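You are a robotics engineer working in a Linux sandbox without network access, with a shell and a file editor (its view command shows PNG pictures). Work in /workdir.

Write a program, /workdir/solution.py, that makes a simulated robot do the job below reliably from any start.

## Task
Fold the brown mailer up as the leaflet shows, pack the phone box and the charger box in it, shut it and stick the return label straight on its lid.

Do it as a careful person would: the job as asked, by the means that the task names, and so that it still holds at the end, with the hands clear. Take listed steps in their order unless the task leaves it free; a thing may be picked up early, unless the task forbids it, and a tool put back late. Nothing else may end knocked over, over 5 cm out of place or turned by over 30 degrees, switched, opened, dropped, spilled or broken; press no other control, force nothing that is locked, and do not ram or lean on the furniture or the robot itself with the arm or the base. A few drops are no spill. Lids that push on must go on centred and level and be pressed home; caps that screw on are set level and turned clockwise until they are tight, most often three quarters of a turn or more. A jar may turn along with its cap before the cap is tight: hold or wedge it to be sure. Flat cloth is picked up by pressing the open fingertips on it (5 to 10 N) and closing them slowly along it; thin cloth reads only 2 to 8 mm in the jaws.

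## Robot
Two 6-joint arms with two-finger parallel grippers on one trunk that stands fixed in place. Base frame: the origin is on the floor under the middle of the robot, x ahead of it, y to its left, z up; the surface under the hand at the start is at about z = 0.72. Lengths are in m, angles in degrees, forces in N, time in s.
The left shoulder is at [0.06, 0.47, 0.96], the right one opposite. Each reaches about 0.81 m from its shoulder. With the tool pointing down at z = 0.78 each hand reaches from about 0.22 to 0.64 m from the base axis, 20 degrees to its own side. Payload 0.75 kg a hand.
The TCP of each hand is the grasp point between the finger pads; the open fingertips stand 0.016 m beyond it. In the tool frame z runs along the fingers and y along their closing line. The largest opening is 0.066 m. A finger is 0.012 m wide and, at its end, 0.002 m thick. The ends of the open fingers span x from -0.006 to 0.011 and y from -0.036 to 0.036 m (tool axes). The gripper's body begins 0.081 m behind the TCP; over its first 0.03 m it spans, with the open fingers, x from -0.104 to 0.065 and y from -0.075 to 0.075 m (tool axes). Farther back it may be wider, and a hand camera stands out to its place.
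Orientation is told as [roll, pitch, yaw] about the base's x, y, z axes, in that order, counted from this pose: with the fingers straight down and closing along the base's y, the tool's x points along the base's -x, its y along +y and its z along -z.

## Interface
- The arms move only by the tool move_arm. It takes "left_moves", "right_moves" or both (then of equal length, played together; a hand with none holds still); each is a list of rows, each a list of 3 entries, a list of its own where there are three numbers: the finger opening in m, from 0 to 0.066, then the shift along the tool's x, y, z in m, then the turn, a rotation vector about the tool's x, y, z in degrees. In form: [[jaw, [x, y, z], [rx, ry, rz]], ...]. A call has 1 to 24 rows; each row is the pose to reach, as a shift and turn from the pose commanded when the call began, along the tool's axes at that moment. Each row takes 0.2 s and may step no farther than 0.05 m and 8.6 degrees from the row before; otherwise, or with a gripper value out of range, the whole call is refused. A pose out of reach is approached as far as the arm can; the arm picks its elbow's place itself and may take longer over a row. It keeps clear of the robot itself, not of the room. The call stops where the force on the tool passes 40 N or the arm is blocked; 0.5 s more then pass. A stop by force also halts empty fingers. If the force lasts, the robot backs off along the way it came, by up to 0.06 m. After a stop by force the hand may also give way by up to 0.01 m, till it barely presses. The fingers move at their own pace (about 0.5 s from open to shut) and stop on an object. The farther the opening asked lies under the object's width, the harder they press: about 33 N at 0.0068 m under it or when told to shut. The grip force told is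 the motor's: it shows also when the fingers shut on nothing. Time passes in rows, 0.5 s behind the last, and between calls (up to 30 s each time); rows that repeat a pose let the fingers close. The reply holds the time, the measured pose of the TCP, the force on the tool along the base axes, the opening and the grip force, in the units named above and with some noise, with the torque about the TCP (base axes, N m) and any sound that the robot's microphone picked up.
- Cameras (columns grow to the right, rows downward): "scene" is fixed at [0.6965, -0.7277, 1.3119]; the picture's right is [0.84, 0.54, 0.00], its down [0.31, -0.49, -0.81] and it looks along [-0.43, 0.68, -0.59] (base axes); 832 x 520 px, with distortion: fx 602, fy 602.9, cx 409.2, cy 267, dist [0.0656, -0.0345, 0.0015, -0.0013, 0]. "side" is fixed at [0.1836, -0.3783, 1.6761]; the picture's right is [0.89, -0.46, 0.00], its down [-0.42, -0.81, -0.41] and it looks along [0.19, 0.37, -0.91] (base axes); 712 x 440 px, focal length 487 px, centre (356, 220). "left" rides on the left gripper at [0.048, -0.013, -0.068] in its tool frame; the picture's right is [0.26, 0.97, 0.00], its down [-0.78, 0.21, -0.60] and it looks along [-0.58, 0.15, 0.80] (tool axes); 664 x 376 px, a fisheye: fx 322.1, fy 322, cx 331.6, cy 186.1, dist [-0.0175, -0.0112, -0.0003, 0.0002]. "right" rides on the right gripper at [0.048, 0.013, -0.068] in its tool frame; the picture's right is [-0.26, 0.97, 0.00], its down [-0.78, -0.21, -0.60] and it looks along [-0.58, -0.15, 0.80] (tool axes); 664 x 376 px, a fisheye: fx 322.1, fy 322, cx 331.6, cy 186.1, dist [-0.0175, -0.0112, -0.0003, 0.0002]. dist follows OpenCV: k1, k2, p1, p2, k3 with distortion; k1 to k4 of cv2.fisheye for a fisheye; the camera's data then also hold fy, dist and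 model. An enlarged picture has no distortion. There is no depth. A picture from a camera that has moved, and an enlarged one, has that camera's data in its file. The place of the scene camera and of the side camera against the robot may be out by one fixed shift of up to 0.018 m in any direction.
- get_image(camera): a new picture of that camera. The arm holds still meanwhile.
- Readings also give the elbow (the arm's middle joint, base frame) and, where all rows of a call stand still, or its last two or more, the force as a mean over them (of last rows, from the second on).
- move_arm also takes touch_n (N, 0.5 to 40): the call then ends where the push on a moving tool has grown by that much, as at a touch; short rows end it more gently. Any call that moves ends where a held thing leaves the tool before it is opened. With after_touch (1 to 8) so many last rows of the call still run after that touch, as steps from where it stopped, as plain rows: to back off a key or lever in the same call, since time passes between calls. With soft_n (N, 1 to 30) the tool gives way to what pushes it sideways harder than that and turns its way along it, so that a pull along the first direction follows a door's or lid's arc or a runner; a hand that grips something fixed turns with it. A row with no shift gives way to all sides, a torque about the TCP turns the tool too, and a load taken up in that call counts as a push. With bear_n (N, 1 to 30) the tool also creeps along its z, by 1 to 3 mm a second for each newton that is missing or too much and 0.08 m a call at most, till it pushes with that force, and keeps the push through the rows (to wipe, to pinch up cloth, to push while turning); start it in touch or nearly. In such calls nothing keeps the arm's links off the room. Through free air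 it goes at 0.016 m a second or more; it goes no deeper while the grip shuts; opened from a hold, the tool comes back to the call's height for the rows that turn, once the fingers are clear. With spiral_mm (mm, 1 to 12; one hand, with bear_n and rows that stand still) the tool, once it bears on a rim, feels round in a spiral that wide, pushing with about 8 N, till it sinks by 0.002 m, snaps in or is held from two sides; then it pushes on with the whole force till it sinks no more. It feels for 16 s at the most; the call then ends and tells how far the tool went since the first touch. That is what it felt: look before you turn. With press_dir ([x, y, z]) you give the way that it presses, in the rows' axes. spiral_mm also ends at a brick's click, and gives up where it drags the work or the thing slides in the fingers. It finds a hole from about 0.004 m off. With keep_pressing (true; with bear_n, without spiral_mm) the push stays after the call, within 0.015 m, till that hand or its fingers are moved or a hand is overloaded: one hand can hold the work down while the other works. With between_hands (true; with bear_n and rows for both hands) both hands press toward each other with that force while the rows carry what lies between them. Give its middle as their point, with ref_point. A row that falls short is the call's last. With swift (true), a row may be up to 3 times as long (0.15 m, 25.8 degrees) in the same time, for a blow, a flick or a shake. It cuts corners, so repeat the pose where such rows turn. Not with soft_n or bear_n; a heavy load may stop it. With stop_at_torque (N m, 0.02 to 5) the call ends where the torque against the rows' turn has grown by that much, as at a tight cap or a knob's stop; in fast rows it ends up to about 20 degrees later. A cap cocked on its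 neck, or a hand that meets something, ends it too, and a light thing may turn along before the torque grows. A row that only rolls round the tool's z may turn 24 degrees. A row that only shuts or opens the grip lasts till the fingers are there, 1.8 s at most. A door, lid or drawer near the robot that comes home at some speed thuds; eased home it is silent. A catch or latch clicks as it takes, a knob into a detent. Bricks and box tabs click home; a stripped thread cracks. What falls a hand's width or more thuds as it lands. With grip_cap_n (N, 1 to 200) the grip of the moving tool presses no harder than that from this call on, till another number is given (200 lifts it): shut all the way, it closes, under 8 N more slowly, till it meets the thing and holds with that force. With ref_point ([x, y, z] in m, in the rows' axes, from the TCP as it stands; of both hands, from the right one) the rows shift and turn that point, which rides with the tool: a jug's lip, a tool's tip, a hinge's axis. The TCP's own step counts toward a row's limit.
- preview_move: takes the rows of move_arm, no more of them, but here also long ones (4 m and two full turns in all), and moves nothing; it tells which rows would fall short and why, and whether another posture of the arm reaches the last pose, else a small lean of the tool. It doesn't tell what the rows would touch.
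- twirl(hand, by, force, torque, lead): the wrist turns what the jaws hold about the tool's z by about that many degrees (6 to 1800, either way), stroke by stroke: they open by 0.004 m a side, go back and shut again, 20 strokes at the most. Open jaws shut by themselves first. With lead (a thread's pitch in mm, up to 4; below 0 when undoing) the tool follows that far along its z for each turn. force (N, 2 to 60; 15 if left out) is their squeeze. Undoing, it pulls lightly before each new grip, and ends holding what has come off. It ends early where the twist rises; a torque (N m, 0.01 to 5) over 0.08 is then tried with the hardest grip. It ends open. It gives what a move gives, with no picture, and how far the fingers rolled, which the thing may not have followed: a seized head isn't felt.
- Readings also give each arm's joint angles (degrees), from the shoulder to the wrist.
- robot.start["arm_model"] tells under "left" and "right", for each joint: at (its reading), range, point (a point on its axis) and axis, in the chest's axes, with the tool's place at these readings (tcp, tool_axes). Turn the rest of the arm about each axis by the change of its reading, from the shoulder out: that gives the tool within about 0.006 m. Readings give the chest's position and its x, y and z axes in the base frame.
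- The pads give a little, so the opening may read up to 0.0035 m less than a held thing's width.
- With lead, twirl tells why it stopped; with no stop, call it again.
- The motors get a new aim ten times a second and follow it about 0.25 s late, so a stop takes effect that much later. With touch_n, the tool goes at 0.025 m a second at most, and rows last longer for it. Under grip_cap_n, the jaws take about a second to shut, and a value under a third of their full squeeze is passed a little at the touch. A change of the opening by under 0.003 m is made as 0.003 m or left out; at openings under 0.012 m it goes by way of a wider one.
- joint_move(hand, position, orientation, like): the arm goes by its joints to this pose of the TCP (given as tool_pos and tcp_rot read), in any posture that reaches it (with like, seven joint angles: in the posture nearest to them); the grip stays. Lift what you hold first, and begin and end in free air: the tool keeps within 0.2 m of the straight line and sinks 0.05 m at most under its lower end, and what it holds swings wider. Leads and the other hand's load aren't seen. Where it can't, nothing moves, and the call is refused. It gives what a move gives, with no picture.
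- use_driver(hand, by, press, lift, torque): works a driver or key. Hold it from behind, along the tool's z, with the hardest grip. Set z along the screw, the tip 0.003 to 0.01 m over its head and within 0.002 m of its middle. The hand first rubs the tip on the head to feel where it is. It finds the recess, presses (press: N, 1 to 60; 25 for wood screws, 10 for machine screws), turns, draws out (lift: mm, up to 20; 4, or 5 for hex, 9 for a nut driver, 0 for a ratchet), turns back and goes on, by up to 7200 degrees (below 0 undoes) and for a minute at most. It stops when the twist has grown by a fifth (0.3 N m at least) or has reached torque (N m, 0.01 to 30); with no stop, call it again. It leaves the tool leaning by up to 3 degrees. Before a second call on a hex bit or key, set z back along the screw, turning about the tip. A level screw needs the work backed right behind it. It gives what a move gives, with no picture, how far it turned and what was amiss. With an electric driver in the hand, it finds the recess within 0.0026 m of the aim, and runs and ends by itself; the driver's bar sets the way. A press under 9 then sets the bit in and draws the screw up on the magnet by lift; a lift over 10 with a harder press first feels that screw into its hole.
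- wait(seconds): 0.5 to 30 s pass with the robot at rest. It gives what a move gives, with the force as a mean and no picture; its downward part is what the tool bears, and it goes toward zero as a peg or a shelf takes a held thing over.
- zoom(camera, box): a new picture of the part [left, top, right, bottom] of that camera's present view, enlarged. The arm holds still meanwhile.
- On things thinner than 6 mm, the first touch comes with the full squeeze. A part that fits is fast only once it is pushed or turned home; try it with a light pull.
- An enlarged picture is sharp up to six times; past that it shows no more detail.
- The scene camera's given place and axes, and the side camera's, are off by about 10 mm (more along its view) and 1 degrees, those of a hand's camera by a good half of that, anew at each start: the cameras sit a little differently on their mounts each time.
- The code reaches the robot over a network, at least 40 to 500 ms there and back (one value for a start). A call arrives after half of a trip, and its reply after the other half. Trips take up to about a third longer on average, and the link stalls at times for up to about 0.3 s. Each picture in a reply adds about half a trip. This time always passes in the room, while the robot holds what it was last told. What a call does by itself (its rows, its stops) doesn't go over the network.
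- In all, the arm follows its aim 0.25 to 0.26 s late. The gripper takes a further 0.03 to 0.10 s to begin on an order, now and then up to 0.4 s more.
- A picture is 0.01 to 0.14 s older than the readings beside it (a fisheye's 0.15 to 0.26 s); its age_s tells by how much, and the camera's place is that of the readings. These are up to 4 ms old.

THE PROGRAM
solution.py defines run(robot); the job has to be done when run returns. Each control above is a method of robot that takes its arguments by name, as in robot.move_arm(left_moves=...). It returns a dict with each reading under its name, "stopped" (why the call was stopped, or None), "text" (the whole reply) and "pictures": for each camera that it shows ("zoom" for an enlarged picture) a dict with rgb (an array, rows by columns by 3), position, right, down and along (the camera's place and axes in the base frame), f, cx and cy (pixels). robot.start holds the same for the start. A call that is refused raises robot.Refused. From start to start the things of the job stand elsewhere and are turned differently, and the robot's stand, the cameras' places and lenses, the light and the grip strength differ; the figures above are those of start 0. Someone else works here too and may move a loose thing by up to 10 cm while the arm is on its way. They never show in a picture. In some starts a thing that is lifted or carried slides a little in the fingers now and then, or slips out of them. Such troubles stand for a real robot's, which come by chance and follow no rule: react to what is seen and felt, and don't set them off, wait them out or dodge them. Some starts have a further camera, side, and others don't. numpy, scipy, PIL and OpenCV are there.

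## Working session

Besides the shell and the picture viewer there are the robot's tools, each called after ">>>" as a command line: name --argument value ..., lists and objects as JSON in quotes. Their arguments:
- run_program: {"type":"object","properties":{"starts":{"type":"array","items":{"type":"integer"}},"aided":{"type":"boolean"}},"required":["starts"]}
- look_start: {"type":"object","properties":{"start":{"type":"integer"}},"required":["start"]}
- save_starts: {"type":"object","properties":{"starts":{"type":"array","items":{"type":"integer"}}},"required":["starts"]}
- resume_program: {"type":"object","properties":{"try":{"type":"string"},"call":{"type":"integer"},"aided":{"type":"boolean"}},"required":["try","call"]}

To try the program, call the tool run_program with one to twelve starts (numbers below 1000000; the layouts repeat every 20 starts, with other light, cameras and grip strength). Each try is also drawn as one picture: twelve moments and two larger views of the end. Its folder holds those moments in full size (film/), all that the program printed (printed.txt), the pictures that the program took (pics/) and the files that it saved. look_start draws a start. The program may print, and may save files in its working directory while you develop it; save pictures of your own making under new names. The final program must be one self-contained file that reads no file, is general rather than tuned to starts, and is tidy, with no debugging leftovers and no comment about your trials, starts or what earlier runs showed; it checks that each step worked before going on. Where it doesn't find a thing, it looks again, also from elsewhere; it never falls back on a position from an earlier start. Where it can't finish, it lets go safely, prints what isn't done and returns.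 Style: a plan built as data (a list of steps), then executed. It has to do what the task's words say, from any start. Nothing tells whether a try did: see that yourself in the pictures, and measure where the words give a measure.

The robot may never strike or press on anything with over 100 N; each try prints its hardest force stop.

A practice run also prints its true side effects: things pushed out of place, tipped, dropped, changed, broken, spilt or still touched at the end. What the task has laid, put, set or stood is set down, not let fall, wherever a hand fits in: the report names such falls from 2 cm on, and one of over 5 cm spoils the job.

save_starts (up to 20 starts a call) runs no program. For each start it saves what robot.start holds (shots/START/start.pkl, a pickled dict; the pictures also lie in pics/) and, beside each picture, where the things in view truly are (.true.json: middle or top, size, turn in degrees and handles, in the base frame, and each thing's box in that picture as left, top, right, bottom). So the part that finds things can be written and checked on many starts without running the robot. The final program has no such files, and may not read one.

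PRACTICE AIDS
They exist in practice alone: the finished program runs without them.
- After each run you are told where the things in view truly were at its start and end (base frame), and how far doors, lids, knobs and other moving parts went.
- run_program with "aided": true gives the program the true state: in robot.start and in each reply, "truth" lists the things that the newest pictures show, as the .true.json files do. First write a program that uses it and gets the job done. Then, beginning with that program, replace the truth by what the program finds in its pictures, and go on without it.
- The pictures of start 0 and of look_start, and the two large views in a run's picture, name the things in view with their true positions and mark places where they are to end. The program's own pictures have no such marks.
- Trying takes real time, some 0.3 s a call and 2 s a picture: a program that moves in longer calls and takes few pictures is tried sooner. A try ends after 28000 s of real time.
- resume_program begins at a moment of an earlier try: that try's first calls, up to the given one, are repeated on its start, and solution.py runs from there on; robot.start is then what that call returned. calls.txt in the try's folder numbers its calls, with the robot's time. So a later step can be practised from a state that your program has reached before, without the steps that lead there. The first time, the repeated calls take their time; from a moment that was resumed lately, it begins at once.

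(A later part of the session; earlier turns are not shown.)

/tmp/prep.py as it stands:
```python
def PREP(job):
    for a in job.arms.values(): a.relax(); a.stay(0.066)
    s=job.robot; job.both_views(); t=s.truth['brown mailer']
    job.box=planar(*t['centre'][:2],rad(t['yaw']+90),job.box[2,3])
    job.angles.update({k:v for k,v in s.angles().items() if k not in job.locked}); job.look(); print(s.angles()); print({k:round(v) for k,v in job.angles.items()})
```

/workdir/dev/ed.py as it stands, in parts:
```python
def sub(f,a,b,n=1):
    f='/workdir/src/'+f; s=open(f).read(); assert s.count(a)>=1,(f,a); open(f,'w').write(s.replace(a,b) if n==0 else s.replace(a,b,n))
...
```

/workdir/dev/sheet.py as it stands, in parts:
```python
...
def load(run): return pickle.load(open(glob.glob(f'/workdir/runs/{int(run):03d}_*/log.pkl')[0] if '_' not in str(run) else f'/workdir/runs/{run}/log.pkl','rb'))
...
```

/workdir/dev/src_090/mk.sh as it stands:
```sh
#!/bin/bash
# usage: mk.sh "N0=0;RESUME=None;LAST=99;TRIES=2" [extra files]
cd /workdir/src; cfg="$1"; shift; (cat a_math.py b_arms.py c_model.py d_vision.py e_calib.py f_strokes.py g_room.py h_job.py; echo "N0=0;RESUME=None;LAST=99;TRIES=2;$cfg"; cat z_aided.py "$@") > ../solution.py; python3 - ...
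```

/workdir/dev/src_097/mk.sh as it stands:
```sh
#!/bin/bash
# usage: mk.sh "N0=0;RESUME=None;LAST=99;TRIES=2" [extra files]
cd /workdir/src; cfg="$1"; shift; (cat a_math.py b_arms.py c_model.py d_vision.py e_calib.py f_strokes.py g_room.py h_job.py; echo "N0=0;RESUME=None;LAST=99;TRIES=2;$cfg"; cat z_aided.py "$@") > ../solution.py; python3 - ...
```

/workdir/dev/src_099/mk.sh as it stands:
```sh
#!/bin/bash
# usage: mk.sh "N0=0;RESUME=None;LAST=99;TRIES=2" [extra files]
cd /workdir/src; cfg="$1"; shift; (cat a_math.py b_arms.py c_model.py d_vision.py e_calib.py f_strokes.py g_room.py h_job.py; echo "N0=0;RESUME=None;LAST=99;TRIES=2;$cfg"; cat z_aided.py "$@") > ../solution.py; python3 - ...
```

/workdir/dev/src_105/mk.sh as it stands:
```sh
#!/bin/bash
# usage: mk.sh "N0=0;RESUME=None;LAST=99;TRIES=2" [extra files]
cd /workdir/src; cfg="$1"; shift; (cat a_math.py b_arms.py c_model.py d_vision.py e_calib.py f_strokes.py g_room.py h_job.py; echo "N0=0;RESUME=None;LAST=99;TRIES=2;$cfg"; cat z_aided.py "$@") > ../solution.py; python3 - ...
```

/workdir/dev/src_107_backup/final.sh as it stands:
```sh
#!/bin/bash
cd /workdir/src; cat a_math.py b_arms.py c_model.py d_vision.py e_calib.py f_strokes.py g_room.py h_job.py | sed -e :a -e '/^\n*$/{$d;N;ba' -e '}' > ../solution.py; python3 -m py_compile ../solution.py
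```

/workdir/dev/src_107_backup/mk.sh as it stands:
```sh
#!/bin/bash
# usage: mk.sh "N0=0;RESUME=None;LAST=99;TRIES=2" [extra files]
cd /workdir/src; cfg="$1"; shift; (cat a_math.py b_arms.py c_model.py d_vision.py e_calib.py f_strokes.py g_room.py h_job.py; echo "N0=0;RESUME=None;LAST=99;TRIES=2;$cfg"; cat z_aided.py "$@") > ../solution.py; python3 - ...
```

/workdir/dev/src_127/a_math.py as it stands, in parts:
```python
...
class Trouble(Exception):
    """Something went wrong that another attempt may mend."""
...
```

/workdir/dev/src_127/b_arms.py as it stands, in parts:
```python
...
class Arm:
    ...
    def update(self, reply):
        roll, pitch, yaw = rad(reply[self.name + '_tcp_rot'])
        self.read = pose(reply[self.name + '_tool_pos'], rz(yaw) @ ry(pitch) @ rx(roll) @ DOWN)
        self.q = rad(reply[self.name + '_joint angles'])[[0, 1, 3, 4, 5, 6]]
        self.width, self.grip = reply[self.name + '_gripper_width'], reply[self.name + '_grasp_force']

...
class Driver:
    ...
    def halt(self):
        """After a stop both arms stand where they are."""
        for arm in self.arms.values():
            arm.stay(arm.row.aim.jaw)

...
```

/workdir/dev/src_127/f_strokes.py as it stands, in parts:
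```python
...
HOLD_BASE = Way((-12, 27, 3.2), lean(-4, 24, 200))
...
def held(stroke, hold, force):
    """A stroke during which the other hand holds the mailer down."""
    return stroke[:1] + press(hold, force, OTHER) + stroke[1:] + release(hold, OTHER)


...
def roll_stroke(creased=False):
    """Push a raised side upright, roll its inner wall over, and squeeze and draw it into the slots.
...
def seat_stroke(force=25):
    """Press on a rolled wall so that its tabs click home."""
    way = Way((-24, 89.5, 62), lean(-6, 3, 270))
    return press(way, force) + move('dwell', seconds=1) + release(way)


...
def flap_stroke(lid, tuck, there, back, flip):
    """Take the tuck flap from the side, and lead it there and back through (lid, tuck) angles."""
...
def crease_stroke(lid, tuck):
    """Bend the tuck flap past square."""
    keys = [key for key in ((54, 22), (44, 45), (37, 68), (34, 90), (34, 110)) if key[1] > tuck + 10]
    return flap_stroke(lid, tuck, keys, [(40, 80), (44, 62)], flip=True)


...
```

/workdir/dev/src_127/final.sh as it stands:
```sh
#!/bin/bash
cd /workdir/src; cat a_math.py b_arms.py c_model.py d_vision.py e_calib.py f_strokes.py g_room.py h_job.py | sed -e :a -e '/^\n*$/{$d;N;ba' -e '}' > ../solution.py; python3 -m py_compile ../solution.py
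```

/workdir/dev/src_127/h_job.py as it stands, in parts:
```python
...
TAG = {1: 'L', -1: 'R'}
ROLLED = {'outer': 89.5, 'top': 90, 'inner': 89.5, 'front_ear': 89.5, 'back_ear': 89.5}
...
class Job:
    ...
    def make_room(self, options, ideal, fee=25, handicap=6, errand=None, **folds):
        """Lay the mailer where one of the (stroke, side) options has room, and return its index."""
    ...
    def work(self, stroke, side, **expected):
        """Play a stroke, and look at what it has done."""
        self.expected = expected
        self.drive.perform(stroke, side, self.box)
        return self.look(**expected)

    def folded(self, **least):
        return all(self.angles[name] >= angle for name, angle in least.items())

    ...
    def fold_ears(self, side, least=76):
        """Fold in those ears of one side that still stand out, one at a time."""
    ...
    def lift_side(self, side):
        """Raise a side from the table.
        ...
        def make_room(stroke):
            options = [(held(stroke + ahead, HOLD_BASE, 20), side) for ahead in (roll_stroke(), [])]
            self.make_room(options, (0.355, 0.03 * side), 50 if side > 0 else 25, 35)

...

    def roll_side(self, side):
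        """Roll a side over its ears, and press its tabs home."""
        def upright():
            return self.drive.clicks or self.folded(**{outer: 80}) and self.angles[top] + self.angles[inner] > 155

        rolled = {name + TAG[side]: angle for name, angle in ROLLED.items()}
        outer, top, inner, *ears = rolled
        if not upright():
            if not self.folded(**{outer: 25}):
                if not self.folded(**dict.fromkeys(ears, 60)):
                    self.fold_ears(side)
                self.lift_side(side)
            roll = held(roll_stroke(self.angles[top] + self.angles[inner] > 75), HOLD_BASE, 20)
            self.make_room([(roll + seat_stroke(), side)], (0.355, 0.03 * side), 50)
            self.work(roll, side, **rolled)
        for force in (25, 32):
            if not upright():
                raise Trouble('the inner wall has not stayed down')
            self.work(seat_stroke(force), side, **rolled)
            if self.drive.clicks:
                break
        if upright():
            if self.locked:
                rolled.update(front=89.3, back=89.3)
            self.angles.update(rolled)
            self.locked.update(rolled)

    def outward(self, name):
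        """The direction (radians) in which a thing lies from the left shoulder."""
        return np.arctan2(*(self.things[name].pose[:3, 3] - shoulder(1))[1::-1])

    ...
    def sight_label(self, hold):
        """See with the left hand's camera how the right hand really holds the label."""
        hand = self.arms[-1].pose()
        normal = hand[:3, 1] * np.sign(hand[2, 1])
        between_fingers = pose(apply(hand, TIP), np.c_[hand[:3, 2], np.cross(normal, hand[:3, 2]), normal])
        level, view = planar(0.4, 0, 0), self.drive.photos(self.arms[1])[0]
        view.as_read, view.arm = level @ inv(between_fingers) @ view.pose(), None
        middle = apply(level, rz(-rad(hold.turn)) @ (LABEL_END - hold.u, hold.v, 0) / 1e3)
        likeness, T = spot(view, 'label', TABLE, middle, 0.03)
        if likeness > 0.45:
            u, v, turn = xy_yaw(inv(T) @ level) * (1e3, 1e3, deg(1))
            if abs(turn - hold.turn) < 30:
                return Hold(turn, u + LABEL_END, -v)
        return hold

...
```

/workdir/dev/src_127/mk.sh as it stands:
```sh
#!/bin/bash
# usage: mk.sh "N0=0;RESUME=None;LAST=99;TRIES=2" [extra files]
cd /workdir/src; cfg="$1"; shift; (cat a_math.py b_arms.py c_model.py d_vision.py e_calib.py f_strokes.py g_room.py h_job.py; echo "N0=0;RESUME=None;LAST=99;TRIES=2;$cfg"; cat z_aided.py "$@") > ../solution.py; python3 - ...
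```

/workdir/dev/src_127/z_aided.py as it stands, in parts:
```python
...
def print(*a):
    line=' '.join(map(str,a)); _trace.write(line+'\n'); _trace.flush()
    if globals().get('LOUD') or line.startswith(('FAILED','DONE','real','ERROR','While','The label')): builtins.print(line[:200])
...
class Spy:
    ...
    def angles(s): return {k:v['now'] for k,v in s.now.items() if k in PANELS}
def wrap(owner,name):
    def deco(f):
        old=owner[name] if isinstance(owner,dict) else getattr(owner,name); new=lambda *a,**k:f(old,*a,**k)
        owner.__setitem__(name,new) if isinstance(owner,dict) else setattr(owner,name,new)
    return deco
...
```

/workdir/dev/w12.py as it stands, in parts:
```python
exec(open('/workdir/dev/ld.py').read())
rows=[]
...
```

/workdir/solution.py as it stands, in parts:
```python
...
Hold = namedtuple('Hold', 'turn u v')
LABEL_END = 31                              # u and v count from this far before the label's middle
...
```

```bash
cd /workdir; grep get_image runs/128_start329/calls.txt | awk '$1>740' | tr '\n' ';'; cat dev/ed.py; cd src; python3 - <<'E'
import sys; sys.path.insert(0,'/workdir/dev')
from ed import sub
s=open('/workdir/src/h_job.py').read()
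a=s.index('    def roll_side(self, side):'); b=s.index('    def outward(self, name):')
s=s[:a]+'''    def roll_side(self, side):
        """Roll a side over its ears and press on it, over again until its tabs are heard to click home."""
        def is_down():
            return self.drive.clicks or self.folded(**{outer: 80}) and self.angles[top] + self.angles[inner] > 155

        rolled = {name + TAG[side]: angle for name, angle in ROLLED.items()}
        outer, top, inner, *ears = rolled
        if not self.folded(**{outer: 25}):
            if not self.folded(**dict.fromkeys(ears, 60)):
                self.fold_ears(side)
            self.lift_side(side)
        for force in (25, 32, 32):
            if not self.drive.clicks:
                roll = held(roll_stroke(self.angles[top] + self.angles[inner] > 75), HOLD_BASE, 20)
                self.make_room([(roll + seat_stroke(), side)], (0.355, 0.03 * side), 50)
                self.work(roll, side, **rolled)
            if not is_down():
                raise Trouble('the inner wall has not stayed down')
            self.work(seat_stroke(force), side, **rolled)
            if self.drive.clicks:
                break
        else:
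            print('The tabs of a side were not heard to click home.')
        if is_down():
            if self.locked:
                rolled.update(front=89.3, back=89.3)
            self.angles.update(rolled)
            self.locked.update(rolled)

'''+s[b:]
open('/workdir/src/h_job.py','w').write(s)
s=open('/workdir/src/f_strokes.py').read()
s=s.replace('''    keys = [key for key in ((54, 22), (44, 45), (37, 68), (34, 90), (34, 110)) if key[1] > tuck + 10]
    return flap_stroke(lid, tuck, keys, [(40, 80), (44, 62)], flip=True)''','''    keys = [key for key in ((54, 22), (44, 45), (37, 68), (34, 90)) if key[1] > tuck + 10]
    return flap_stroke(lid, tuck, keys + [(34, 110)], [(40, 80), (44, 62)], flip=True)''')
open('/workdir/src/f_strokes.py','w').write(s)
E
diff -r /workdir/src /workdir/dev/src_127 | head -80
```

```text
766 1265.1 s get_image;767 1265.3 s get_image;793 1320.9 s get_image;794 1321.0 s get_image;820 1362.8 s get_image;821 1362.9 s get_image;847 1404.6 s get_image;848 1404.8 s get_image;873 1448.0 s get_image;874 1448.1 s get_image;903 1495.3 s get_image;904 1495.4 s get_image;935 1553.6 s get_image;936 1553.7 s get_image;970 1603.3 s get_image;971 1603.5 s get_image;def sub(f,a,b,n=1):
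    f='/workdir/src/'+f; s=open(f).read(); assert s.count(a)>=1,(f,a); open(f,'w').write(s.replace(a,b) if n==0 else s.replace(a,b,n))
def cut(f,a,b,new):
    f='/workdir/src/'+f; s=open(f).read(); i=s.index(a); j=s.index(b,i) if b else len(s); open(f,'w').write(s[:i]+new+s[j:])
diff -r /workdir/src/f_strokes.py /workdir/dev/src_127/f_strokes.py
397,398c397,398
<     keys = [key for key in ((54, 22), (44, 45), (37, 68), (34, 90)) if key[1] > tuck + 10]
<     return flap_stroke(lid, tuck, keys + [(34, 110)], [(40, 80), (44, 62)], flip=True)
---
>     keys = [key for key in ((54, 22), (44, 45), (37, 68), (34, 90), (34, 110)) if key[1] > tuck + 10]
>     return flap_stroke(lid, tuck, keys, [(40, 80), (44, 62)], flip=True)
diff -r /workdir/src/h_job.py /workdir/dev/src_127/h_job.py
297,298c297,298
<         """Roll a side over its ears and press on it, over again until its tabs are heard to click home."""
<         def is_down():
---
>         """Roll a side over its ears, and press its tabs home."""
>         def upright():
303,312c303,312
<         if not self.folded(**{outer: 25}):
<             if not self.folded(**dict.fromkeys(ears, 60)):
<                 self.fold_ears(side)
<             self.lift_side(side)
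<         for force in (25, 32, 32):
<             if not self.drive.clicks:
<                 roll = held(roll_stroke(self.angles[top] + self.angles[inner] > 75), HOLD_BASE, 20)
<                 self.make_room([(roll + seat_stroke(), side)], (0.355, 0.03 * side), 50)
<                 self.work(roll, side, **rolled)
<             if not is_down():
---
>         if not upright():
>             if not self.folded(**{outer: 25}):
>                 if not self.folded(**dict.fromkeys(ears, 60)):
>                     self.fold_ears(side)
>                 self.lift_side(side)
>             roll = held(roll_stroke(self.angles[top] + self.angles[inner] > 75), HOLD_BASE, 20)
>             self.make_room([(roll + seat_stroke(), side)], (0.355, 0.03 * side), 50)
>             self.work(roll, side, **rolled)
>         for force in (25, 32):
>             if not upright():
317,319c317
<         else:
<             print('The tabs of a side were not heard to click home.')
<         if is_down():
---
>         if upright():
```

```bash
cd /workdir/src; ./mk.sh "RESUME=[('129_start329',11),('129_start329',16)];LAST=17;TRIES=3;TRACE=lambda s,arms,ways,o:3 if s.tag.startswith('tuck') and ways[0].finger<0 and arms[0].side>0 else 2 if s.tag.startswith('roll') and arms[0].side<0 and 100>ways[0].p[1]>60 and ways[0].p[2]<70 else 0" /tmp/prep.py
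```

```text
(no output)
```

>>> resume_program --try "128_start329" --call 571 --aided true

```text
start 329: the program ran to its end; ended at 1527 s after 423 calls; force stops 0; side effects: none; picture: runs/131_start329/film.png
truly, at the start (base frame, m): brown mailer middle [0.342, -0.013, 0.721], turned -113.0 degrees; phone box middle [0.529, 0.198, 0.729], turned 114.0 degrees; brown mailer inside top [0.345, -0.015, 0.723], turned -113.0 degrees; charger box middle [0.266, 0.251, 0.729], turned -116.0 degrees; return label middle [0.485, -0.296, 0.795], turned -103.0 degrees; brown mailer left front ear middle [0.309, 0.13, 0.721], turned to -0.0 degrees (shut 90.0, open 0.0); brown mailer left outer wall middle [0.391, 0.105, 0.721], turned to -0.0 degrees (shut 90.0, open 0.0); brown mailer left wall top middle [0.403, 0.136, 0.721], turned to 0.0 degrees (shut 90.0, open 0.0); brown mailer left inner wall middle [0.416, 0.165, 0.721], turned to 0.0 degrees (shut 90.0, open 0.0); brown mailer right back ear middle [0.374, -0.156, 0.721], turned to 0.0 degrees (shut 90.0, open 0.0); brown mailer right lid wing middle [0.458, -0.179, 0.721], turned to 0.0 degrees (shut 90.0, open 0.0); brown mailer front wall middle [0.262, 0.02, 0.721], turned to 0.0 degrees (shut 90.0, open 0.0); brown mailer right outer wall middle [0.292, -0.131, 0.721], turned to -0.0 degrees (shut 90.0, open 0.0); brown mailer right wall top middle [0.28, -0.162, 0.721], turned to 0.0 degrees (shut 90.0, open 0.0); brown mailer right inner wall middle [0.267, -0.191, 0.721], turned to 0.0 degrees (shut 90.0, open 0.0); brown mailer left back ear middle [0.466, 0.065, 0.721], turned to 0.0 degrees (shut 90.0, open 0.0)
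truly, at the end (base frame, m): brown mailer middle [0.395, 0.005, 0.721], turned -92.0 degrees; phone box middle [0.405, 0.006, 0.732], turned 89.0 degrees; brown mailer inside top [0.399, 0.005, 0.723], turned -92.0 degrees; charger box middle [0.396, 0.004, 0.75], turned -92.0 degrees; return label middle [0.485, -0.296, 0.795], turned -103.0 degrees; brown mailer left wall top middle [0.398, 0.1, 0.78], turned to 92.0 degrees (shut 90.0, open 0.0); brown mailer right wall top middle [0.392, -0.09, 0.78], turned to 94.9 degrees (shut 90.0, open 0.0); brown mailer left outer wall middle [0.398, 0.103, 0.751], turned to 89.5 degrees (shut 90.0, open 0.0); label feeder middle [0.526, -0.306, 0.757], turned -103.0 degrees; brown mailer left lid wing middle [0.398, 0.092, 0.757], turned to 88.9 degrees (shut 90.0, open 0.0); brown mailer left inner wall middle [0.398, 0.096, 0.751], turned to 87.4 degrees (shut 90.0, open 0.0); brown mailer right outer wall middle [0.392, -0.094, 0.751], turned to 89.6 degrees (shut 90.0, open 0.0); brown mailer right lid wing middle [0.392, -0.083, 0.757], turned to 87.8 degrees (shut 90.0, open 0.0); brown mailer right inner wall middle [0.392, -0.087, 0.751], turned to 85.5 degrees (shut 90.0, open 0.0); brown mailer right back ear middle [0.423, -0.091, 0.749], turned to 89.5 degrees (shut 90.0, open 0.0); brown mailer right front ear middle [0.36, -0.089, 0.75], turned to 89.5 degrees (shut 90.0, open 0.0)
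truly, parts that move: brown mailer left front ear turns from 90 (shut) to 0 (open) degrees: -0 at the start, -0 to 89.5 on the way, 89.5 at the end; brown mailer left outer wall turns from 90 (shut) to 0 (open) degrees: -0 at the start, -0 to 90.4 on the way, 89.5 at the end; brown mailer left wall top turns from 90 (shut) to 0 (open) degrees: 0 at the start, 0 to 93.3 on the way, 92 at the end; brown mailer left inner wall turns from 90 (shut) to 0 (open) degrees: 0 at the start, 0 to 87.4 on the way, 87.4 at the end; brown mailer right back ear turns from 90 (shut) to 0 (open) degrees: 0 at the start, 0 to 92.4 on the way, 89.5 at the end; brown mailer right lid wing turns from 90 (shut) to 0 (open) degrees: 0 at the start, 0 to 96.8 on the way, 87.8 at the end; brown mailer front wall turns from 90 (shut) to 0 (open) degrees: 0 at the start, 0 to 90.3 on the way, 89.1 at the end; brown mailer right outer wall turns from 90 (shut) to 0 (open) degrees: -0 at the start, -0 to 90.4 on the way, 89.6 at the end
DONE @ 980
real 345
```

>>> resume_program --try "128_start329" --call 794 --aided true

```text
start 329: the program ran to its end; ended at 1457 s after 87 calls; force stops 1, the hardest at 42 N; side effects: kp cover was pushed out of place; picture: runs/132_start329/film.png
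truly, at the start (base frame, m): brown mailer middle [0.342, -0.013, 0.721], turned -113.0 degrees; phone box middle [0.529, 0.198, 0.729], turned 114.0 degrees; brown mailer inside top [0.345, -0.015, 0.723], turned -113.0 degrees; charger box middle [0.266, 0.251, 0.729], turned -116.0 degrees; return label middle [0.485, -0.296, 0.795], turned -103.0 degrees; brown mailer left front ear middle [0.309, 0.13, 0.721], turned to -0.0 degrees (shut 90.0, open 0.0); brown mailer left outer wall middle [0.391, 0.105, 0.721], turned to -0.0 degrees (shut 90.0, open 0.0); brown mailer left wall top middle [0.403, 0.136, 0.721], turned to 0.0 degrees (shut 90.0, open 0.0); brown mailer left inner wall middle [0.416, 0.165, 0.721], turned to 0.0 degrees (shut 90.0, open 0.0); brown mailer right back ear middle [0.374, -0.156, 0.721], turned to 0.0 degrees (shut 90.0, open 0.0); brown mailer right lid wing middle [0.458, -0.179, 0.721], turned to 0.0 degrees (shut 90.0, open 0.0); brown mailer front wall middle [0.262, 0.02, 0.721], turned to 0.0 degrees (shut 90.0, open 0.0); brown mailer right outer wall middle [0.292, -0.131, 0.721], turned to -0.0 degrees (shut 90.0, open 0.0); brown mailer right wall top middle [0.28, -0.162, 0.721], turned to 0.0 degrees (shut 90.0, open 0.0); brown mailer right inner wall middle [0.267, -0.191, 0.721], turned to 0.0 degrees (shut 90.0, open 0.0); brown mailer left back ear middle [0.466, 0.065, 0.721], turned to 0.0 degrees (shut 90.0, open 0.0)
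truly, at the end (base frame, m): brown mailer middle [0.27, -0.35, 0.721], turned -66.0 degrees; phone box middle [0.407, 0.004, 0.729], turned 105.0 degrees; brown mailer inside top [0.274, -0.348, 0.723], turned -66.0 degrees; charger box middle [0.399, 0.006, 0.747], turned -75.0 degrees; return label middle [0.486, -0.296, 0.795], turned -104.0 degrees; brown mailer right lid wing middle [0.363, -0.428, 0.836], turned to 3.7 degrees (shut 90.0, open 0.0); brown mailer right wall top middle [0.327, -0.481, 0.763], turned to 55.2 degrees (shut 90.0, open 0.0); brown mailer right inner wall middle [0.316, -0.456, 0.778], turned to 60.6 degrees (shut 90.0, open 0.0); white display middle [0.425, -0.482, 0.722], turned -87.0 degrees; brown mailer right outer wall middle [0.318, -0.461, 0.741], turned to 40.3 degrees (shut 90.0, open 0.0); silver charging socket middle [0.344, -0.479, 0.722], turned -96.0 degrees; blue front shell middle [0.337, -0.654, 0.725], turned -81.0 degrees; green main board middle [0.535, -0.61, 0.73], turned -90.0 degrees; brown mailer tuck flap middle [0.319, -0.329, 0.916], turned to 0.4 degrees (shut 90.0, open 0.0); grey keypad middle [0.505, -0.48, 0.723], turned -90.0 degrees; red earpiece middle [0.32, -0.478, 0.722], turned -104.0 degrees
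truly, parts that move: brown mailer left front ear turns from 90 (shut) to 0 (open) degrees: -0 at the start, -0 to 89.5 on the way, 89.5 at the end; brown mailer left outer wall turns from 90 (shut) to 0 (open) degrees: -0 at the start, -0 to 89.5 on the way, 89.5 at the end; brown mailer left wall top turns from 90 (shut) to 0 (open) degrees: 0 at the start, 0 to 93.2 on the way, 92.2 at the end; brown mailer left inner wall turns from 90 (shut) to 0 (open) degrees: 0 at the start, 0 to 87.1 on the way, 87.1 at the end; brown mailer right back ear turns from 90 (shut) to 0 (open) degrees: 0 at the start, 0 to 89.4 on the way, 88.2 at the end; brown mailer right lid wing turns from 90 (shut) to 0 (open) degrees: 0 at the start, -1.1 to 4.4 on the way, 3.7 at the end; brown mailer front wall turns from 90 (shut) to 0 (open) degrees: 0 at the start, 0 to 89.5 on the way, 89.5 at the end; brown mailer right outer wall turns from 90 (shut) to 0 (open) degrees: -0 at the start, -0 to 53.9 on the way, 40.3 at the end
While trying to tuck the flap in: stopped in row 4 (right hand): the force on the tool passed its limit at 42 N (the readings are from after the stop); the commanded pose is now the measured one
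While trying to tuck the flap in: the right arm falls short
While trying to tuck the flap in: the right arm falls short
FAILED tuck the flap in
real 120
```

```bash
cd /workdir; cut -c1-330 runs/131_start329/trace.txt; echo; cut -c1-330 runs/132_start329/trace.txt
```

```text
  992s #2 front_earR=86 back_earR=89 topR=53 innerR=60 | moved [-3 -1] 0 
{'wingL': 1.3, 'wingR': 0.3, 'topR': 55.1, 'innerR': 60.4, 'topL': 93.2, 'outerR': 49.9, 'outerL': 89.5, 'back_earL': 89.5, 'innerL': 86.1, 'front_earL': 89.5, 'back_earR': 88.9}
{'front': 90, 'back': 88, 'lid': 0, 'tuck': 0, 'front_earL': 90, 'back_earL': 90, 'wingL': 1, 'outerL': 90, 'topL': 90, 'innerL': 90, 'front_earR': 86, 'back_earR': 89, 'wingR': 0, 'outerR': 50, 'topR': 53, 'innerR': 60}
11 roll the right side over @568
  plan 13 opt0 [0.35  0.057] -3 tow=None gap 69 margin 33 lee 7 things 4
#4 [-28  67  45] r d[-1 -1 -2] F[-2  3  3] w39.7/2 
#5 [-28  67  34] r d[-1  3 -5] F[-3  4  2] w31.7/1 innerR=88.1 outerR=87.6 topR=65.1
#6 [-28  71  23] r d[ 1  2 -1] F[-3  4  3] w31.7/0 topR=72.4
#7 [-28  80  21] r d[4 1 6] F[-3  4  1] w26.0/0 innerR=96.5
#8 [-28  90  23] r d[ 4 -2  5] F[ 5 -6 -5] w8.4/24 innerR=114.2 outerR=90.2 topR=65.6
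   ! 1032 heard: click, click
#9 [-28  90  18] r d[ 5 -2  3] F[-1  3 17] w8.8/13 innerR=100.2 topR=80.1
#10 [-28  90  18] r d[ 5 -2  3] F[0 2 5] w8.8/13 
#11 [-28  90  18] r d[ 2 -2  2] F[-1  2  2] w13.9/0 
#12 [-28  78  19] r d[ 0 -1  1] F[ 3 -7 -2] w35.7/0 
  1058s #13 back_earR=84 outerR=92 topR=101 innerR=85 | moved [ 1 -2] 0  topR!80 innerR!99
#15 [-24  90  62] r d[-1  1  0] F[0 1 5] w0.0/19 
#16 [-24  90  62] r d[-1  1  0] F[ 0  3 11] w0.0/19 
#17 [-24  90  62] r d[-1  1 -1] F[ 2 -3 27] w0.0/19 topR=88.7 innerR=91.8
#18 [-24  90  62] r d[-1  1 -1] F[-1  0  4] w0.0/19 
#19 [-24  90  74] r d[-1 -1  0] F[ 0 -2 -2] w0.0/18 
  1085s #20  | moved [-1 -1] 0  topR!88
12 pack the phone box @643
  1091s #22 back_earR=90 topR=90 innerR=90 | moved [0 1] 0 
  plan 33 opt0 [0.4 0. ] 16 tow=0 gap 99 margin 6 lee 8 things 4
  1117s #24  | moved [-2  2] -1 
  plan 12 opt0 [0.398 0.001] 15 tow=None gap 99 margin 4 lee 9 things 4
    grasp 0 [ 0.  0. -1.] 58
  1172s #27  | moved [-1  3] 0 
    in box: phone 0.85 [8. 8.] 105.7
13 pack the charger box @710
  1177s #29  | moved [0 0] 0 
    in box: charger 0.50 [9. 1.] -74.8
    slide charger [0.261 0.255] [0.039 0.   ]
  plan 5 opt0 [0.396 0.004] 15 tow=None gap 99 margin 143 lee 99 things 3
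    seen charger [0.303 0.249] -116.0
    slid, off by [-0. -9.]
  plan 18 opt0 [0.396 0.004] 15 tow=None gap 99 margin 2 lee 12 things 3
    grasp 0 [ 0.  0. -1.] 40
    settle 1230s [2.9] [2.8]
    settle 1238s [2.5] [2.7]
  1250s #34  | moved [ 0 -1] 0 
    in box: charger 0.71 [ 0. -0.] -77.6
14 fold the wings in @770
  plan 17 opt0 [0.397 0.004] 15 tow=None gap 99 margin 2 lee 12 things 2
  1332s #36 lid=76 wingL=81 wingR=88 | moved [-1 -2] 2  wingL!88
15 crease the tuck flap @818
  plan 26 opt0 [0.39 0.  ] 0 tow=0 gap 99 margin 62 lee 17 things 2
  1373s #38  | moved [2 4] -1  wingL!88
  plan 1 opt0 [0.392 0.004] -1 tow=None gap 99 margin 65 lee 16 things 2
  1428s #40 lid=46 tuck=57 wingL=86 | moved [2 1] -1 
16 tuck the flap in @875
#43 [-64  18 177] l d[ 1  2 -1] F[-4  5  0] w65.9/0 topR=94.8 wingR=87.7 innerR=85.6 tuck=58.2 lid=45.0 front=90.2 wingL=87.7 back=90.7
#45 [-64 -42 142] l d[ 3  1 -1] F[-6  7 -1] w65.9/0 
#47 [-64 -42 127] l d[-1  0  4] F[ 2 -2  2] w65.9/0 
#49 [-65 -42 106] l d[1 1 2] F[ 4 -5 -1] w65.9/0 tuck=72.9 lid=52.3
#51 [-58 -42  93] l d[0 0 1] F[ 2 -5 -1] w62.4/1 tuck=87.5 lid=56.4
#53 [-48 -42  87] l d[ 0 -1  3] F[-2  0  4] w56.5/1 tuck=103.3
#55 [-39 -42  87] l d[-1 -1  0] F[-9  6  2] w50.4/2 tuck=118.1 lid=58.2 back=88.6
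#57 [-43 -42  82] l d[4 1 2] F[ 2 -7 -1] w47.9/2 
#59 [-47 -42  77] l d[7 1 5] F[ 3 -5  1] w48.3/3 lid=60.4
#61 [-51 -42  72] l d[3 2 1] F[-1 -1  5] w48.9/4 tuck=113.0 lid=69.7
#63 [-55 -42  66] l d[ 0  2 -2] F[0 0 5] w53.6/4 lid=77.5 tuck=99.8 back=90.9
#65 [-63 -42  69] l d[ 0  3 -4] F[ 4 -5 -4] w65.9/0 
#67 [-63 -42 124] l d[ 0  1 -3] F[ 0  1 -3] w65.9/0 
#69 [-63  38 134] l d[-1  0 -2] F[ 4 -6 -1] w65.9/0 
#71 [-15 195 145] l d[-1 -1 -1] F[ 4 -3 -2] w65.9/0 
  1502s #72 lid=80 tuck=92 | moved [0 0] 0 
17 shut the lid @962
  1527s #74 lid=91 tuck=74 | moved [-1  1] 0 
DONE @ 980
settles [3.2 2.6 1.1]
real 345

    search (misfit 0.087)
    search (misfit 0.097)
  1337s #4 lid=16 tuck=38 wingL=6 wingR=2 | moved [-88 -26] -37 m1.0 tuck!2 lid!4 innerR!60
{'tuck': 1.5, 'lid': 3.9, 'wingL': 0.9, 'back': 91.3, 'wingR': 2.2, 'topL': 92.6, 'innerL': 86.7, 'outerL': 89.5, 'innerR': 60.3, 'front': 89.5}
{'front': 89, 'back': 89, 'lid': 16, 'tuck': 38, 'front_earL': 90, 'back_earL': 90, 'wingL': 6, 'outerL': 90, 'topL': 90, 'innerL': 90, 'front_earR': 90, 'back_earR': 90, 'wingR': 2, 'outerR': 90, 'topR': 90, 'innerR': 90}
16 tuck the flap in @845
  plan 129 opt0 [0.41 0.  ] 0 tow=1 gap 99 margin 10 lee 8 things 2
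   ! 1359 row 4 (right hand):  at 42 N 
While trying to tuck the flap in: stopped in row 4 (right hand): the force on the tool passed its limit at 42 N (the readings are from after the stop); the commanded pose is now the measured one
    at [('tuck_in', 2123), ('crease_tuck', 2114), ('fold_wings', 2101)] call 851 t 1359 #6
    search (misfit 0.061)
  1377s #10 lid=5 tuck=55 wingL=-10 | moved [ 3 55] 3 m0.8 tuck!1 wingL!1 innerR!61
  plan 412 opt0 [0.41 0.  ] 0 tow=1 gap 99 margin 10 lee 8 things 2
   ! 1394 right hand out of reach: row 8 (row 8: the arm would meet the robot's body; short by 0.02 m and 0.0 degrees)
   ! 1394 right hand out of reach: row 1 (row 1: the arm would meet the robot's body; short by 0.022 m and 1.0 degrees)
   ! 1395 right hand out of reach: row 1 (row 1: the arm would meet the robot's body; short by 0.013 m and 1.0 degrees)
   ! 1396 right hand out of reach: row 1 (row 1: the arm would meet the robot's body; short by 0.019 m and 1.0 degrees)
   ! 1397 right hand out of reach: row 1 (row 1: the arm would meet the robot's body; short by 0.028 m and 1.0 degrees)
   ! 1397 right hand out of reach: row 1 (row 1: the arm would meet the robot's body; short by 0.036 m and 1.0 degrees)
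While trying to tuck the flap in: the right arm falls short
    at [('tuck_in', 2123), ('crease_tuck', 2114), ('fold_wings', 2101)] call 876 t 1397 #12
    search (misfit 0.018)
  1416s #16 tuck=-2 wingL=1 | moved [23 78] 0 m0.9 innerR!61 topR!55 outerR!40
  plan 464 opt0 [0.41 0.  ] 0 tow=1 gap 99 margin 10 lee 8 things 2
   ! 1433 right hand out of reach: row 8 (row 8: the arm would meet the robot's body; short by 0.015 m and 0.0 degrees)
   ! 1434 right hand out of reach: row 1 (row 1: the arm would meet the robot's body; short by 0.019 m and 1.0 degrees)
   ! 1434 right hand out of reach: row 1 (row 1: the arm would meet the robot's body; short by 0.013 m and 1.0 degrees)
   ! 1435 right hand out of reach: row 1 (row 1: the arm would meet the robot's body; short by 0.018 m and 1.0 degrees)
   ! 1436 right hand out of reach: row 1 (row 1: the arm would meet the robot's body; short by 0.026 m and 1.0 degrees)
   ! 1437 right hand out of reach: row 1 (row 1: the arm would meet the robot's body; short by 0.035 m and 1.0 degrees)
While trying to tuck the flap in: the right arm falls short
    at [('tuck_in', 2123), ('crease_tuck', 2114), ('fold_wings', 2101)] call 901 t 1437 #18
    search (misfit 0.087)
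  1448s #20 wingL=94 wingR=-3 | moved [17 -6] 0 m4.7 innerR!61 topR!55 outerR!40 wingL!1
FAILED tuck the flap in
settles [0.5 0.9 0.2]
real 120
```

```bash
cd /workdir/src; cat > /tmp/prep2.py <<'E'
_once=[]
@wrap(Driver,'do_go')
def _(old,self,arms,frame,*ways,**o):
    if o.get('grip_cap_n')==13 and not _once:
        _once.append(1); self.halt(); raise Trouble('interrupted for the test')
    return old(self,arms,frame,*ways,**o)
E
for s in 409 400 408; do grep 'roll the' ../runs/129_start$s/trace.txt | tr '\n' ' '; python3 -c "
import pickle
print([round(pickle.load(open('/workdir/runs/129_start$s/ck%02d.pkl'%i,'rb'))['t'],1) for i in (9,11)])"; done
./mk.sh "RESUME=[('129_start409',11),('129_start400',9),('129_start408',11)];LAST=11;TRIES=3" /tmp/prep2.py
```

```text
9 roll the left side over @439 11 roll the right side over @516 [806.2, 955.4]
9 roll the left side over @455 11 roll the right side over @546 [797.3, 961.7]
9 roll the left side over @488 11 roll the right side over @588 [1011.9, 1223.0]
```

>>> resume_program --try "129_start409" --call 515 --aided true

```text
start 409: the program ran to its end; ended at 1110 s after 80 calls; force stops 0; side effects: none; picture: runs/133_start409/film.png
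truly, at the start (base frame, m): brown mailer middle [0.342, -0.013, 0.721], turned -113.0 degrees; phone box middle [0.529, 0.198, 0.729], turned 114.0 degrees; brown mailer inside top [0.345, -0.015, 0.723], turned -113.0 degrees; charger box middle [0.266, 0.251, 0.729], turned -116.0 degrees; return label middle [0.485, -0.296, 0.795], turned -103.0 degrees; brown mailer right back ear middle [0.374, -0.156, 0.721], turned to 0.0 degrees (shut 90.0, open 0.0); brown mailer back wall middle [0.421, -0.046, 0.721], turned to -0.0 degrees (shut 90.0, open 0.0); brown mailer right lid wing middle [0.458, -0.179, 0.721], turned to 0.0 degrees (shut 90.0, open 0.0); brown mailer lid middle [0.499, -0.078, 0.721], turned to -0.0 degrees (shut 90.0, open 0.0); brown mailer right outer wall middle [0.292, -0.131, 0.721], turned to -0.0 degrees (shut 90.0, open 0.0); brown mailer right wall top middle [0.28, -0.162, 0.721], turned to 0.0 degrees (shut 90.0, open 0.0); brown mailer right inner wall middle [0.267, -0.191, 0.721], turned to 0.0 degrees (shut 90.0, open 0.0); brown mailer left inner wall middle [0.416, 0.165, 0.721], turned to 0.0 degrees (shut 90.0, open 0.0); brown mailer left wall top middle [0.403, 0.136, 0.721], turned to 0.0 degrees (shut 90.0, open 0.0); brown mailer tuck flap middle [0.573, -0.109, 0.721], turned to -0.0 degrees (shut 90.0, open 0.0); brown mailer left outer wall middle [0.391, 0.105, 0.721], turned to -0.0 degrees (shut 90.0, open 0.0)
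truly, at the end (base frame, m): brown mailer middle [0.36, 0.031, 0.721], turned -93.0 degrees; phone box middle [0.529, 0.198, 0.729], turned 114.0 degrees; brown mailer inside top [0.364, 0.031, 0.723], turned -93.0 degrees; charger box middle [0.266, 0.251, 0.729], turned -116.0 degrees; return label middle [0.485, -0.296, 0.795], turned -103.0 degrees; brown mailer right lid wing middle [0.412, -0.081, 0.836], turned to -0.3 degrees (shut 90.0, open 0.0); brown mailer left lid wing middle [0.423, 0.136, 0.836], turned to 1.1 degrees (shut 90.0, open 0.0); brown mailer right wall top middle [0.355, -0.064, 0.781], turned to 89.6 degrees (shut 90.0, open 0.0); brown mailer left wall top middle [0.365, 0.126, 0.78], turned to 93.6 degrees (shut 90.0, open 0.0); brown mailer right outer wall middle [0.355, -0.067, 0.751], turned to 89.5 degrees (shut 90.0, open 0.0); brown mailer right inner wall middle [0.355, -0.06, 0.752], turned to 89.7 degrees (shut 90.0, open 0.0); brown mailer left outer wall middle [0.365, 0.129, 0.751], turned to 89.5 degrees (shut 90.0, open 0.0); brown mailer right back ear middle [0.387, -0.066, 0.75], turned to 89.5 degrees (shut 90.0, open 0.0); brown mailer right front ear middle [0.323, -0.062, 0.75], turned to 89.5 degrees (shut 90.0, open 0.0); brown mailer left inner wall middle [0.365, 0.122, 0.751], turned to 85.7 degrees (shut 90.0, open 0.0); brown mailer left front ear middle [0.333, 0.128, 0.75], turned to 89.5 degrees (shut 90.0, open 0.0)
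truly, parts that move: brown mailer right back ear turns from 90 (shut) to 0 (open) degrees: 0 at the start, -25.4 to 172 on the way, 89.5 at the end; brown mailer back wall turns from 90 (shut) to 0 (open) degrees: -0 at the start, -0.2 to 91.7 on the way, 89.4 at the end; brown mailer right lid wing turns from 90 (shut) to 0 (open) degrees: 0 at the start, -0.5 to 0.9 on the way, -0.3 at the end; brown mailer lid turns from 90 (shut) to 0 (open) degrees: -0 at the start, -0.6 to 0.2 on the way, -0.2 at the end; brown mailer right outer wall turns from 90 (shut) to 0 (open) degrees: -0 at the start, -0.2 to 90.4 on the way, 89.5 at the end; brown mailer right wall top turns from 90 (shut) to 0 (open) degrees: 0 at the start, -0.4 to 97.1 on the way, 89.6 at the end; brown mailer right inner wall turns from 90 (shut) to 0 (open) degrees: 0 at the start, 0 to 118.7 on the way, 89.7 at the end; brown mailer left inner wall turns from 90 (shut) to 0 (open) degrees: 0 at the start, 0 to 110.2 on the way, 85.7 at the end
While trying to roll the right side over: interrupted for the test
DONE @ 596
real 95
```

```bash
cd /workdir; cut -c1-230 runs/133_start409/trace.txt
```

```text
11 roll the right side over @517
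  plan 10 opt0 [0.36  0.034] -3 tow=None gap 98 margin 42 lee 7 things 4
While trying to roll the right side over: interrupted for the test
    at [('roll_side', 2006), ('work', 1858), ('perform', 473)] call 539 t 1006 #0
  1032s #2 front=92 front_earR=85 back_earR=84 outerR=92 topR=91 innerR=96 | moved [-3  2] 1  topR!70 innerR!109
  plan 10 opt0 [0.357 0.036] -2 tow=None gap 94 margin 38 lee 7 things 4
   ! 1065 heard: click, click
  1086s #4  | moved [-1 -3] 0  topR!80
  1110s #6  | moved [-1 -2] 0 
DONE @ 596
settles [1.  1.6 0.7]
real 95
```

```bash
cd /workdir; cat > dev/w12.py <<'E'
import os,re,pickle,sys,numpy as np
rows=[]
for run in sorted(os.listdir('/workdir/runs')):
    if not run[:3].isdigit() or int(run[:3])<int(sys.argv[1]): continue
    p=f'/workdir/runs/{run}/trace.txt'
    if not os.path.exists(p): continue
    t=open(p).read(); m=re.findall(r'hold \[(.*?)\] \[(.*?)\]',t); sk=re.findall(r'skew (-?[\d.]+)',t)
    if not m or not sk: continue
    L=pickle.load(open(f'/workdir/runs/{run}/log.pkl','rb')); T=L[-1]['truth']
    if 'return label' not in T: continue
    d=(T['return label']['yaw']-T['brown mailer']['yaw']+45)%90-45
    rows.append((float(m[-1][0].split()[0]),run,np.array(m[-1][1].split(),float),d,float(sk[-1])))
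for turn in sorted({r[0] for r in rows}):
    R=[r for r in rows if r[0]==turn]
    print(turn,len(R),'truth',[int(r[3]) for r in R],'mean %.1f'%np.mean([r[3] for r in R]))
    if turn>=60:
        for r in R: print('    ',r[1],r[2],r[3],round(r[4],1))
E
python3 dev/w12.py 90
```

```text
0.0 66 truth [0, 0, 0, -1, 0, 0, -1, -1, 0, 1, 0, 1, 1, 0, 0, 0, -1, 1, 0, 1, 1, 0, 0, 0, -1, -1, -1, -1, 1, -1, 0, -1, 0, 1, 0, 0, 0, 1, -1, 1, 0, 0, -1, 1, 1, 1, 0, 0, 0, 0, 0, 1, -1, 1, 1, 0, 0, 0, 0, 1, 1, 0, -1, -1, 0, -3] mean 0.0
15.0 6 truth [0, -1, -1, 0, 0, -1] mean -0.5
45.0 7 truth [2, -1, -1, -1, 0, 0, 0] mean -0.1
75.0 7 truth [-1, 4, 1, 0, 3, 0, 2] mean 1.3
     096_start33 [75.   0.  16.7] -1.0 1.9
     097_start53 [77.4 -1.8 15.6] 4.0 5.2
     099_start73 [76.1  0.6 12.1] 1.0 3.4
     099_start93 [73.7  0.1 10.8] 0.0 -2.0
     105_start113 [76.6 -2.2 14.7] 3.0 -0.1
     127_start313 [75.6 -2.1 12.1] 0.0 2.8
     129_start413 [78.3 -3.4 13.8] 2.0 4.5
90.0 4 truth [0, -1, 3, 4] mean 1.5
     096_start54 [90.6 -0.4 19.9] 0.0 -2.0
     099_start74 [89.5 -1.2 19.3] -1.0 1.7
     105_start114 [92.3  2.3 17.3] 3.0 4.5
     129_start334 [91.1  0.9 19.3] 4.0 5.3
```

```bash
cd /workdir; cat >> dev/w12.py <<'E'
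for lo,hi in ((0,16),(30,60),(75,91)):
    R=[r for r in rows if lo<=r[0]<=hi]; D=np.array([r[2][0]-r[0] for r in R]); e=np.array([r[3] for r in R])
    print(lo,hi,len(R),'fit',np.polyfit(D,e,1).round(2),'sd D',D.std().round(2),'sd e',e.std().round(2),'sd e-D',(e-D).std().round(2),'mean e-D',(e-D).mean().round(2))
    print(sorted((round(a,1),int(b)) for a,b in zip(D.tolist(),e) if abs(a)>1))
E
python3 dev/w12.py 60 | tail -6
```

```text
0 16 73 fit [ 0.03 -0.03] sd D 2.45 sd e 0.78 sd e-D 2.5 mean e-D 0.24
[(-12.6, 0), (-2.4, -1), (-2.3, -3), (-2.3, -1), (-2.3, -1), (-2.1, -1), (-2.1, 0), (-2.0, -1), (-1.7, 0), (-1.6, 0), (-1.4, -1), (-1.4, 0), (-1.3, 0), (-1.1, 0), (-1.1, 0), (1.2, 0), (1.5, 0), (1.5, 0), (3.0, 0), (10.1, -1), (10.4, 0)]
30 60 7 fit [-0.94 -0.53] sd D 0.64 sd e 0.99 sd e-D 1.47 mean e-D 0.27
[(-1.6, 2)]
75 91 11 fit [1.02 0.32] sd D 1.29 sd e 1.82 sd e-D 1.26 mean e-D 0.35
[(-1.3, 0), (1.1, 1), (1.1, 4), (1.6, 3), (2.3, 3), (2.4, 4), (3.3, 2)]
```

```bash
cd /workdir; cat >> dev/w12.py <<'E'
D=np.array([r[2][0]-r[0] for r in rows]); e=np.array([r[3] for r in rows])
for name,f in (('none',lambda d:d),('dead4',lambda d:d*(abs(d)>4)),('0.4',lambda d:d*np.where(abs(d)>4,1,0.4)),('s9',lambda d:d**3/(d*d+9)),('s16',lambda d:d**3/(d*d+16))):
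    x=e-D+f(D); print(name,'rms %.2f max %.1f'%(np.sqrt((x**2).mean()),abs(x).max()), np.sort(abs(x))[-5:].round(1))
E
python3 dev/w12.py 60 | tail -5
```

```text
none rms 1.09 max 4.0 [3. 3. 3. 4. 4.]
dead4 rms 1.08 max 3.6 [2.  2.1 2.9 3.  3.6]
0.4 rms 0.95 max 3.3 [1.8 2.  2.6 3.  3.3]
s9 rms 1.01 max 3.2 [1.8 1.9 2.5 3.  3.2]
s16 rms 1.05 max 3.4 [1.9 2.2 2.4 3.  3.4]
```

```bash
cd /workdir; cat runs/128_start334/printed.txt | cut -c1-160; python3 - <<'E'
import sys; sys.path.insert(0,'/workdir/dev')
from ed import sub
sub('h_job.py','''        """See with the left hand's camera how the right hand really holds the label."""
''','''        """See with the left hand's camera how the right hand really holds the label.

        A drooping label can seem turned by a few degrees, so a small turn counts only in part.
        """
''')
sub('h_job.py','''            if abs(turn - hold.turn) < 30:
                return Hold(turn, u + LABEL_END, -v)
''','''            change = turn - hold.turn
            if abs(change) < 30:
                return Hold(hold.turn + change * (1 if abs(change) > 4 else 0.4), u + LABEL_END, -v)
''')
E
src/final.sh; awk 'length>120' solution.py | wc -l; python3 -m pyflakes solution.py 2>&1 | head; diff solution.py dev/solution_128.py | grep -c '^[<>]'; grep -n "open(\|pickle\|truth\|import" solution.py; sed -n 1,40p solution.py
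```

```text
The mailer is folded, packed, shut and labelled.
0
python3.13: No module named pyflakes
42
8:import re
9:from collections import namedtuple
10:from itertools import product
12:import cv2
13:import numpy as np
14:from scipy.optimize import least_squares
15:from scipy.spatial import cKDTree
"""Fold the brown mailer, pack both boxes in it, shut it and stick the return label on.

The job is a list of steps (PLAN). A step is carried out by strokes, which are lists of hand
moves in the mailer's frame, and is checked with the hand cameras before the next one begins.
Lengths are in metres in the base frame and in millimetres in the mailer's frame, where u runs
from the front wall to the lid, v to the left and z up.
"""
import re
from collections import namedtuple
from itertools import product

import cv2
import numpy as np
from scipy.optimize import least_squares
from scipy.spatial import cKDTree

TABLE = 0.72
SIDES = {'left': 1, 'right': -1}
UP = np.array([0., 0., 1.])
DOWN = np.diag([-1., 1., -1.])              # the tool pointing down, closing along y
TIP = np.array([0.0025, 0., 0.016])         # the fingertips in the tool frame
norm, rad, deg = np.linalg.norm, np.radians, np.degrees


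class Trouble(Exception):
    """Something went wrong that another attempt may mend."""


# ---------------------------------------------------------------- geometry

def unit(v):
    return np.asarray(v, float) / norm(v)


def rot(vector):
    """The rotation matrix of a rotation vector."""
    return cv2.Rodrigues(np.asarray(vector, float))[0]


def rotvec(R):
```

```bash
cd /workdir; cp solution.py dev/solution_134.py; rm -rf dev/src_134; cp -r src dev/src_134; md5sum solution.py
```

```text
d3c7617e617072f76abe4d277ff7962d  solution.py
```

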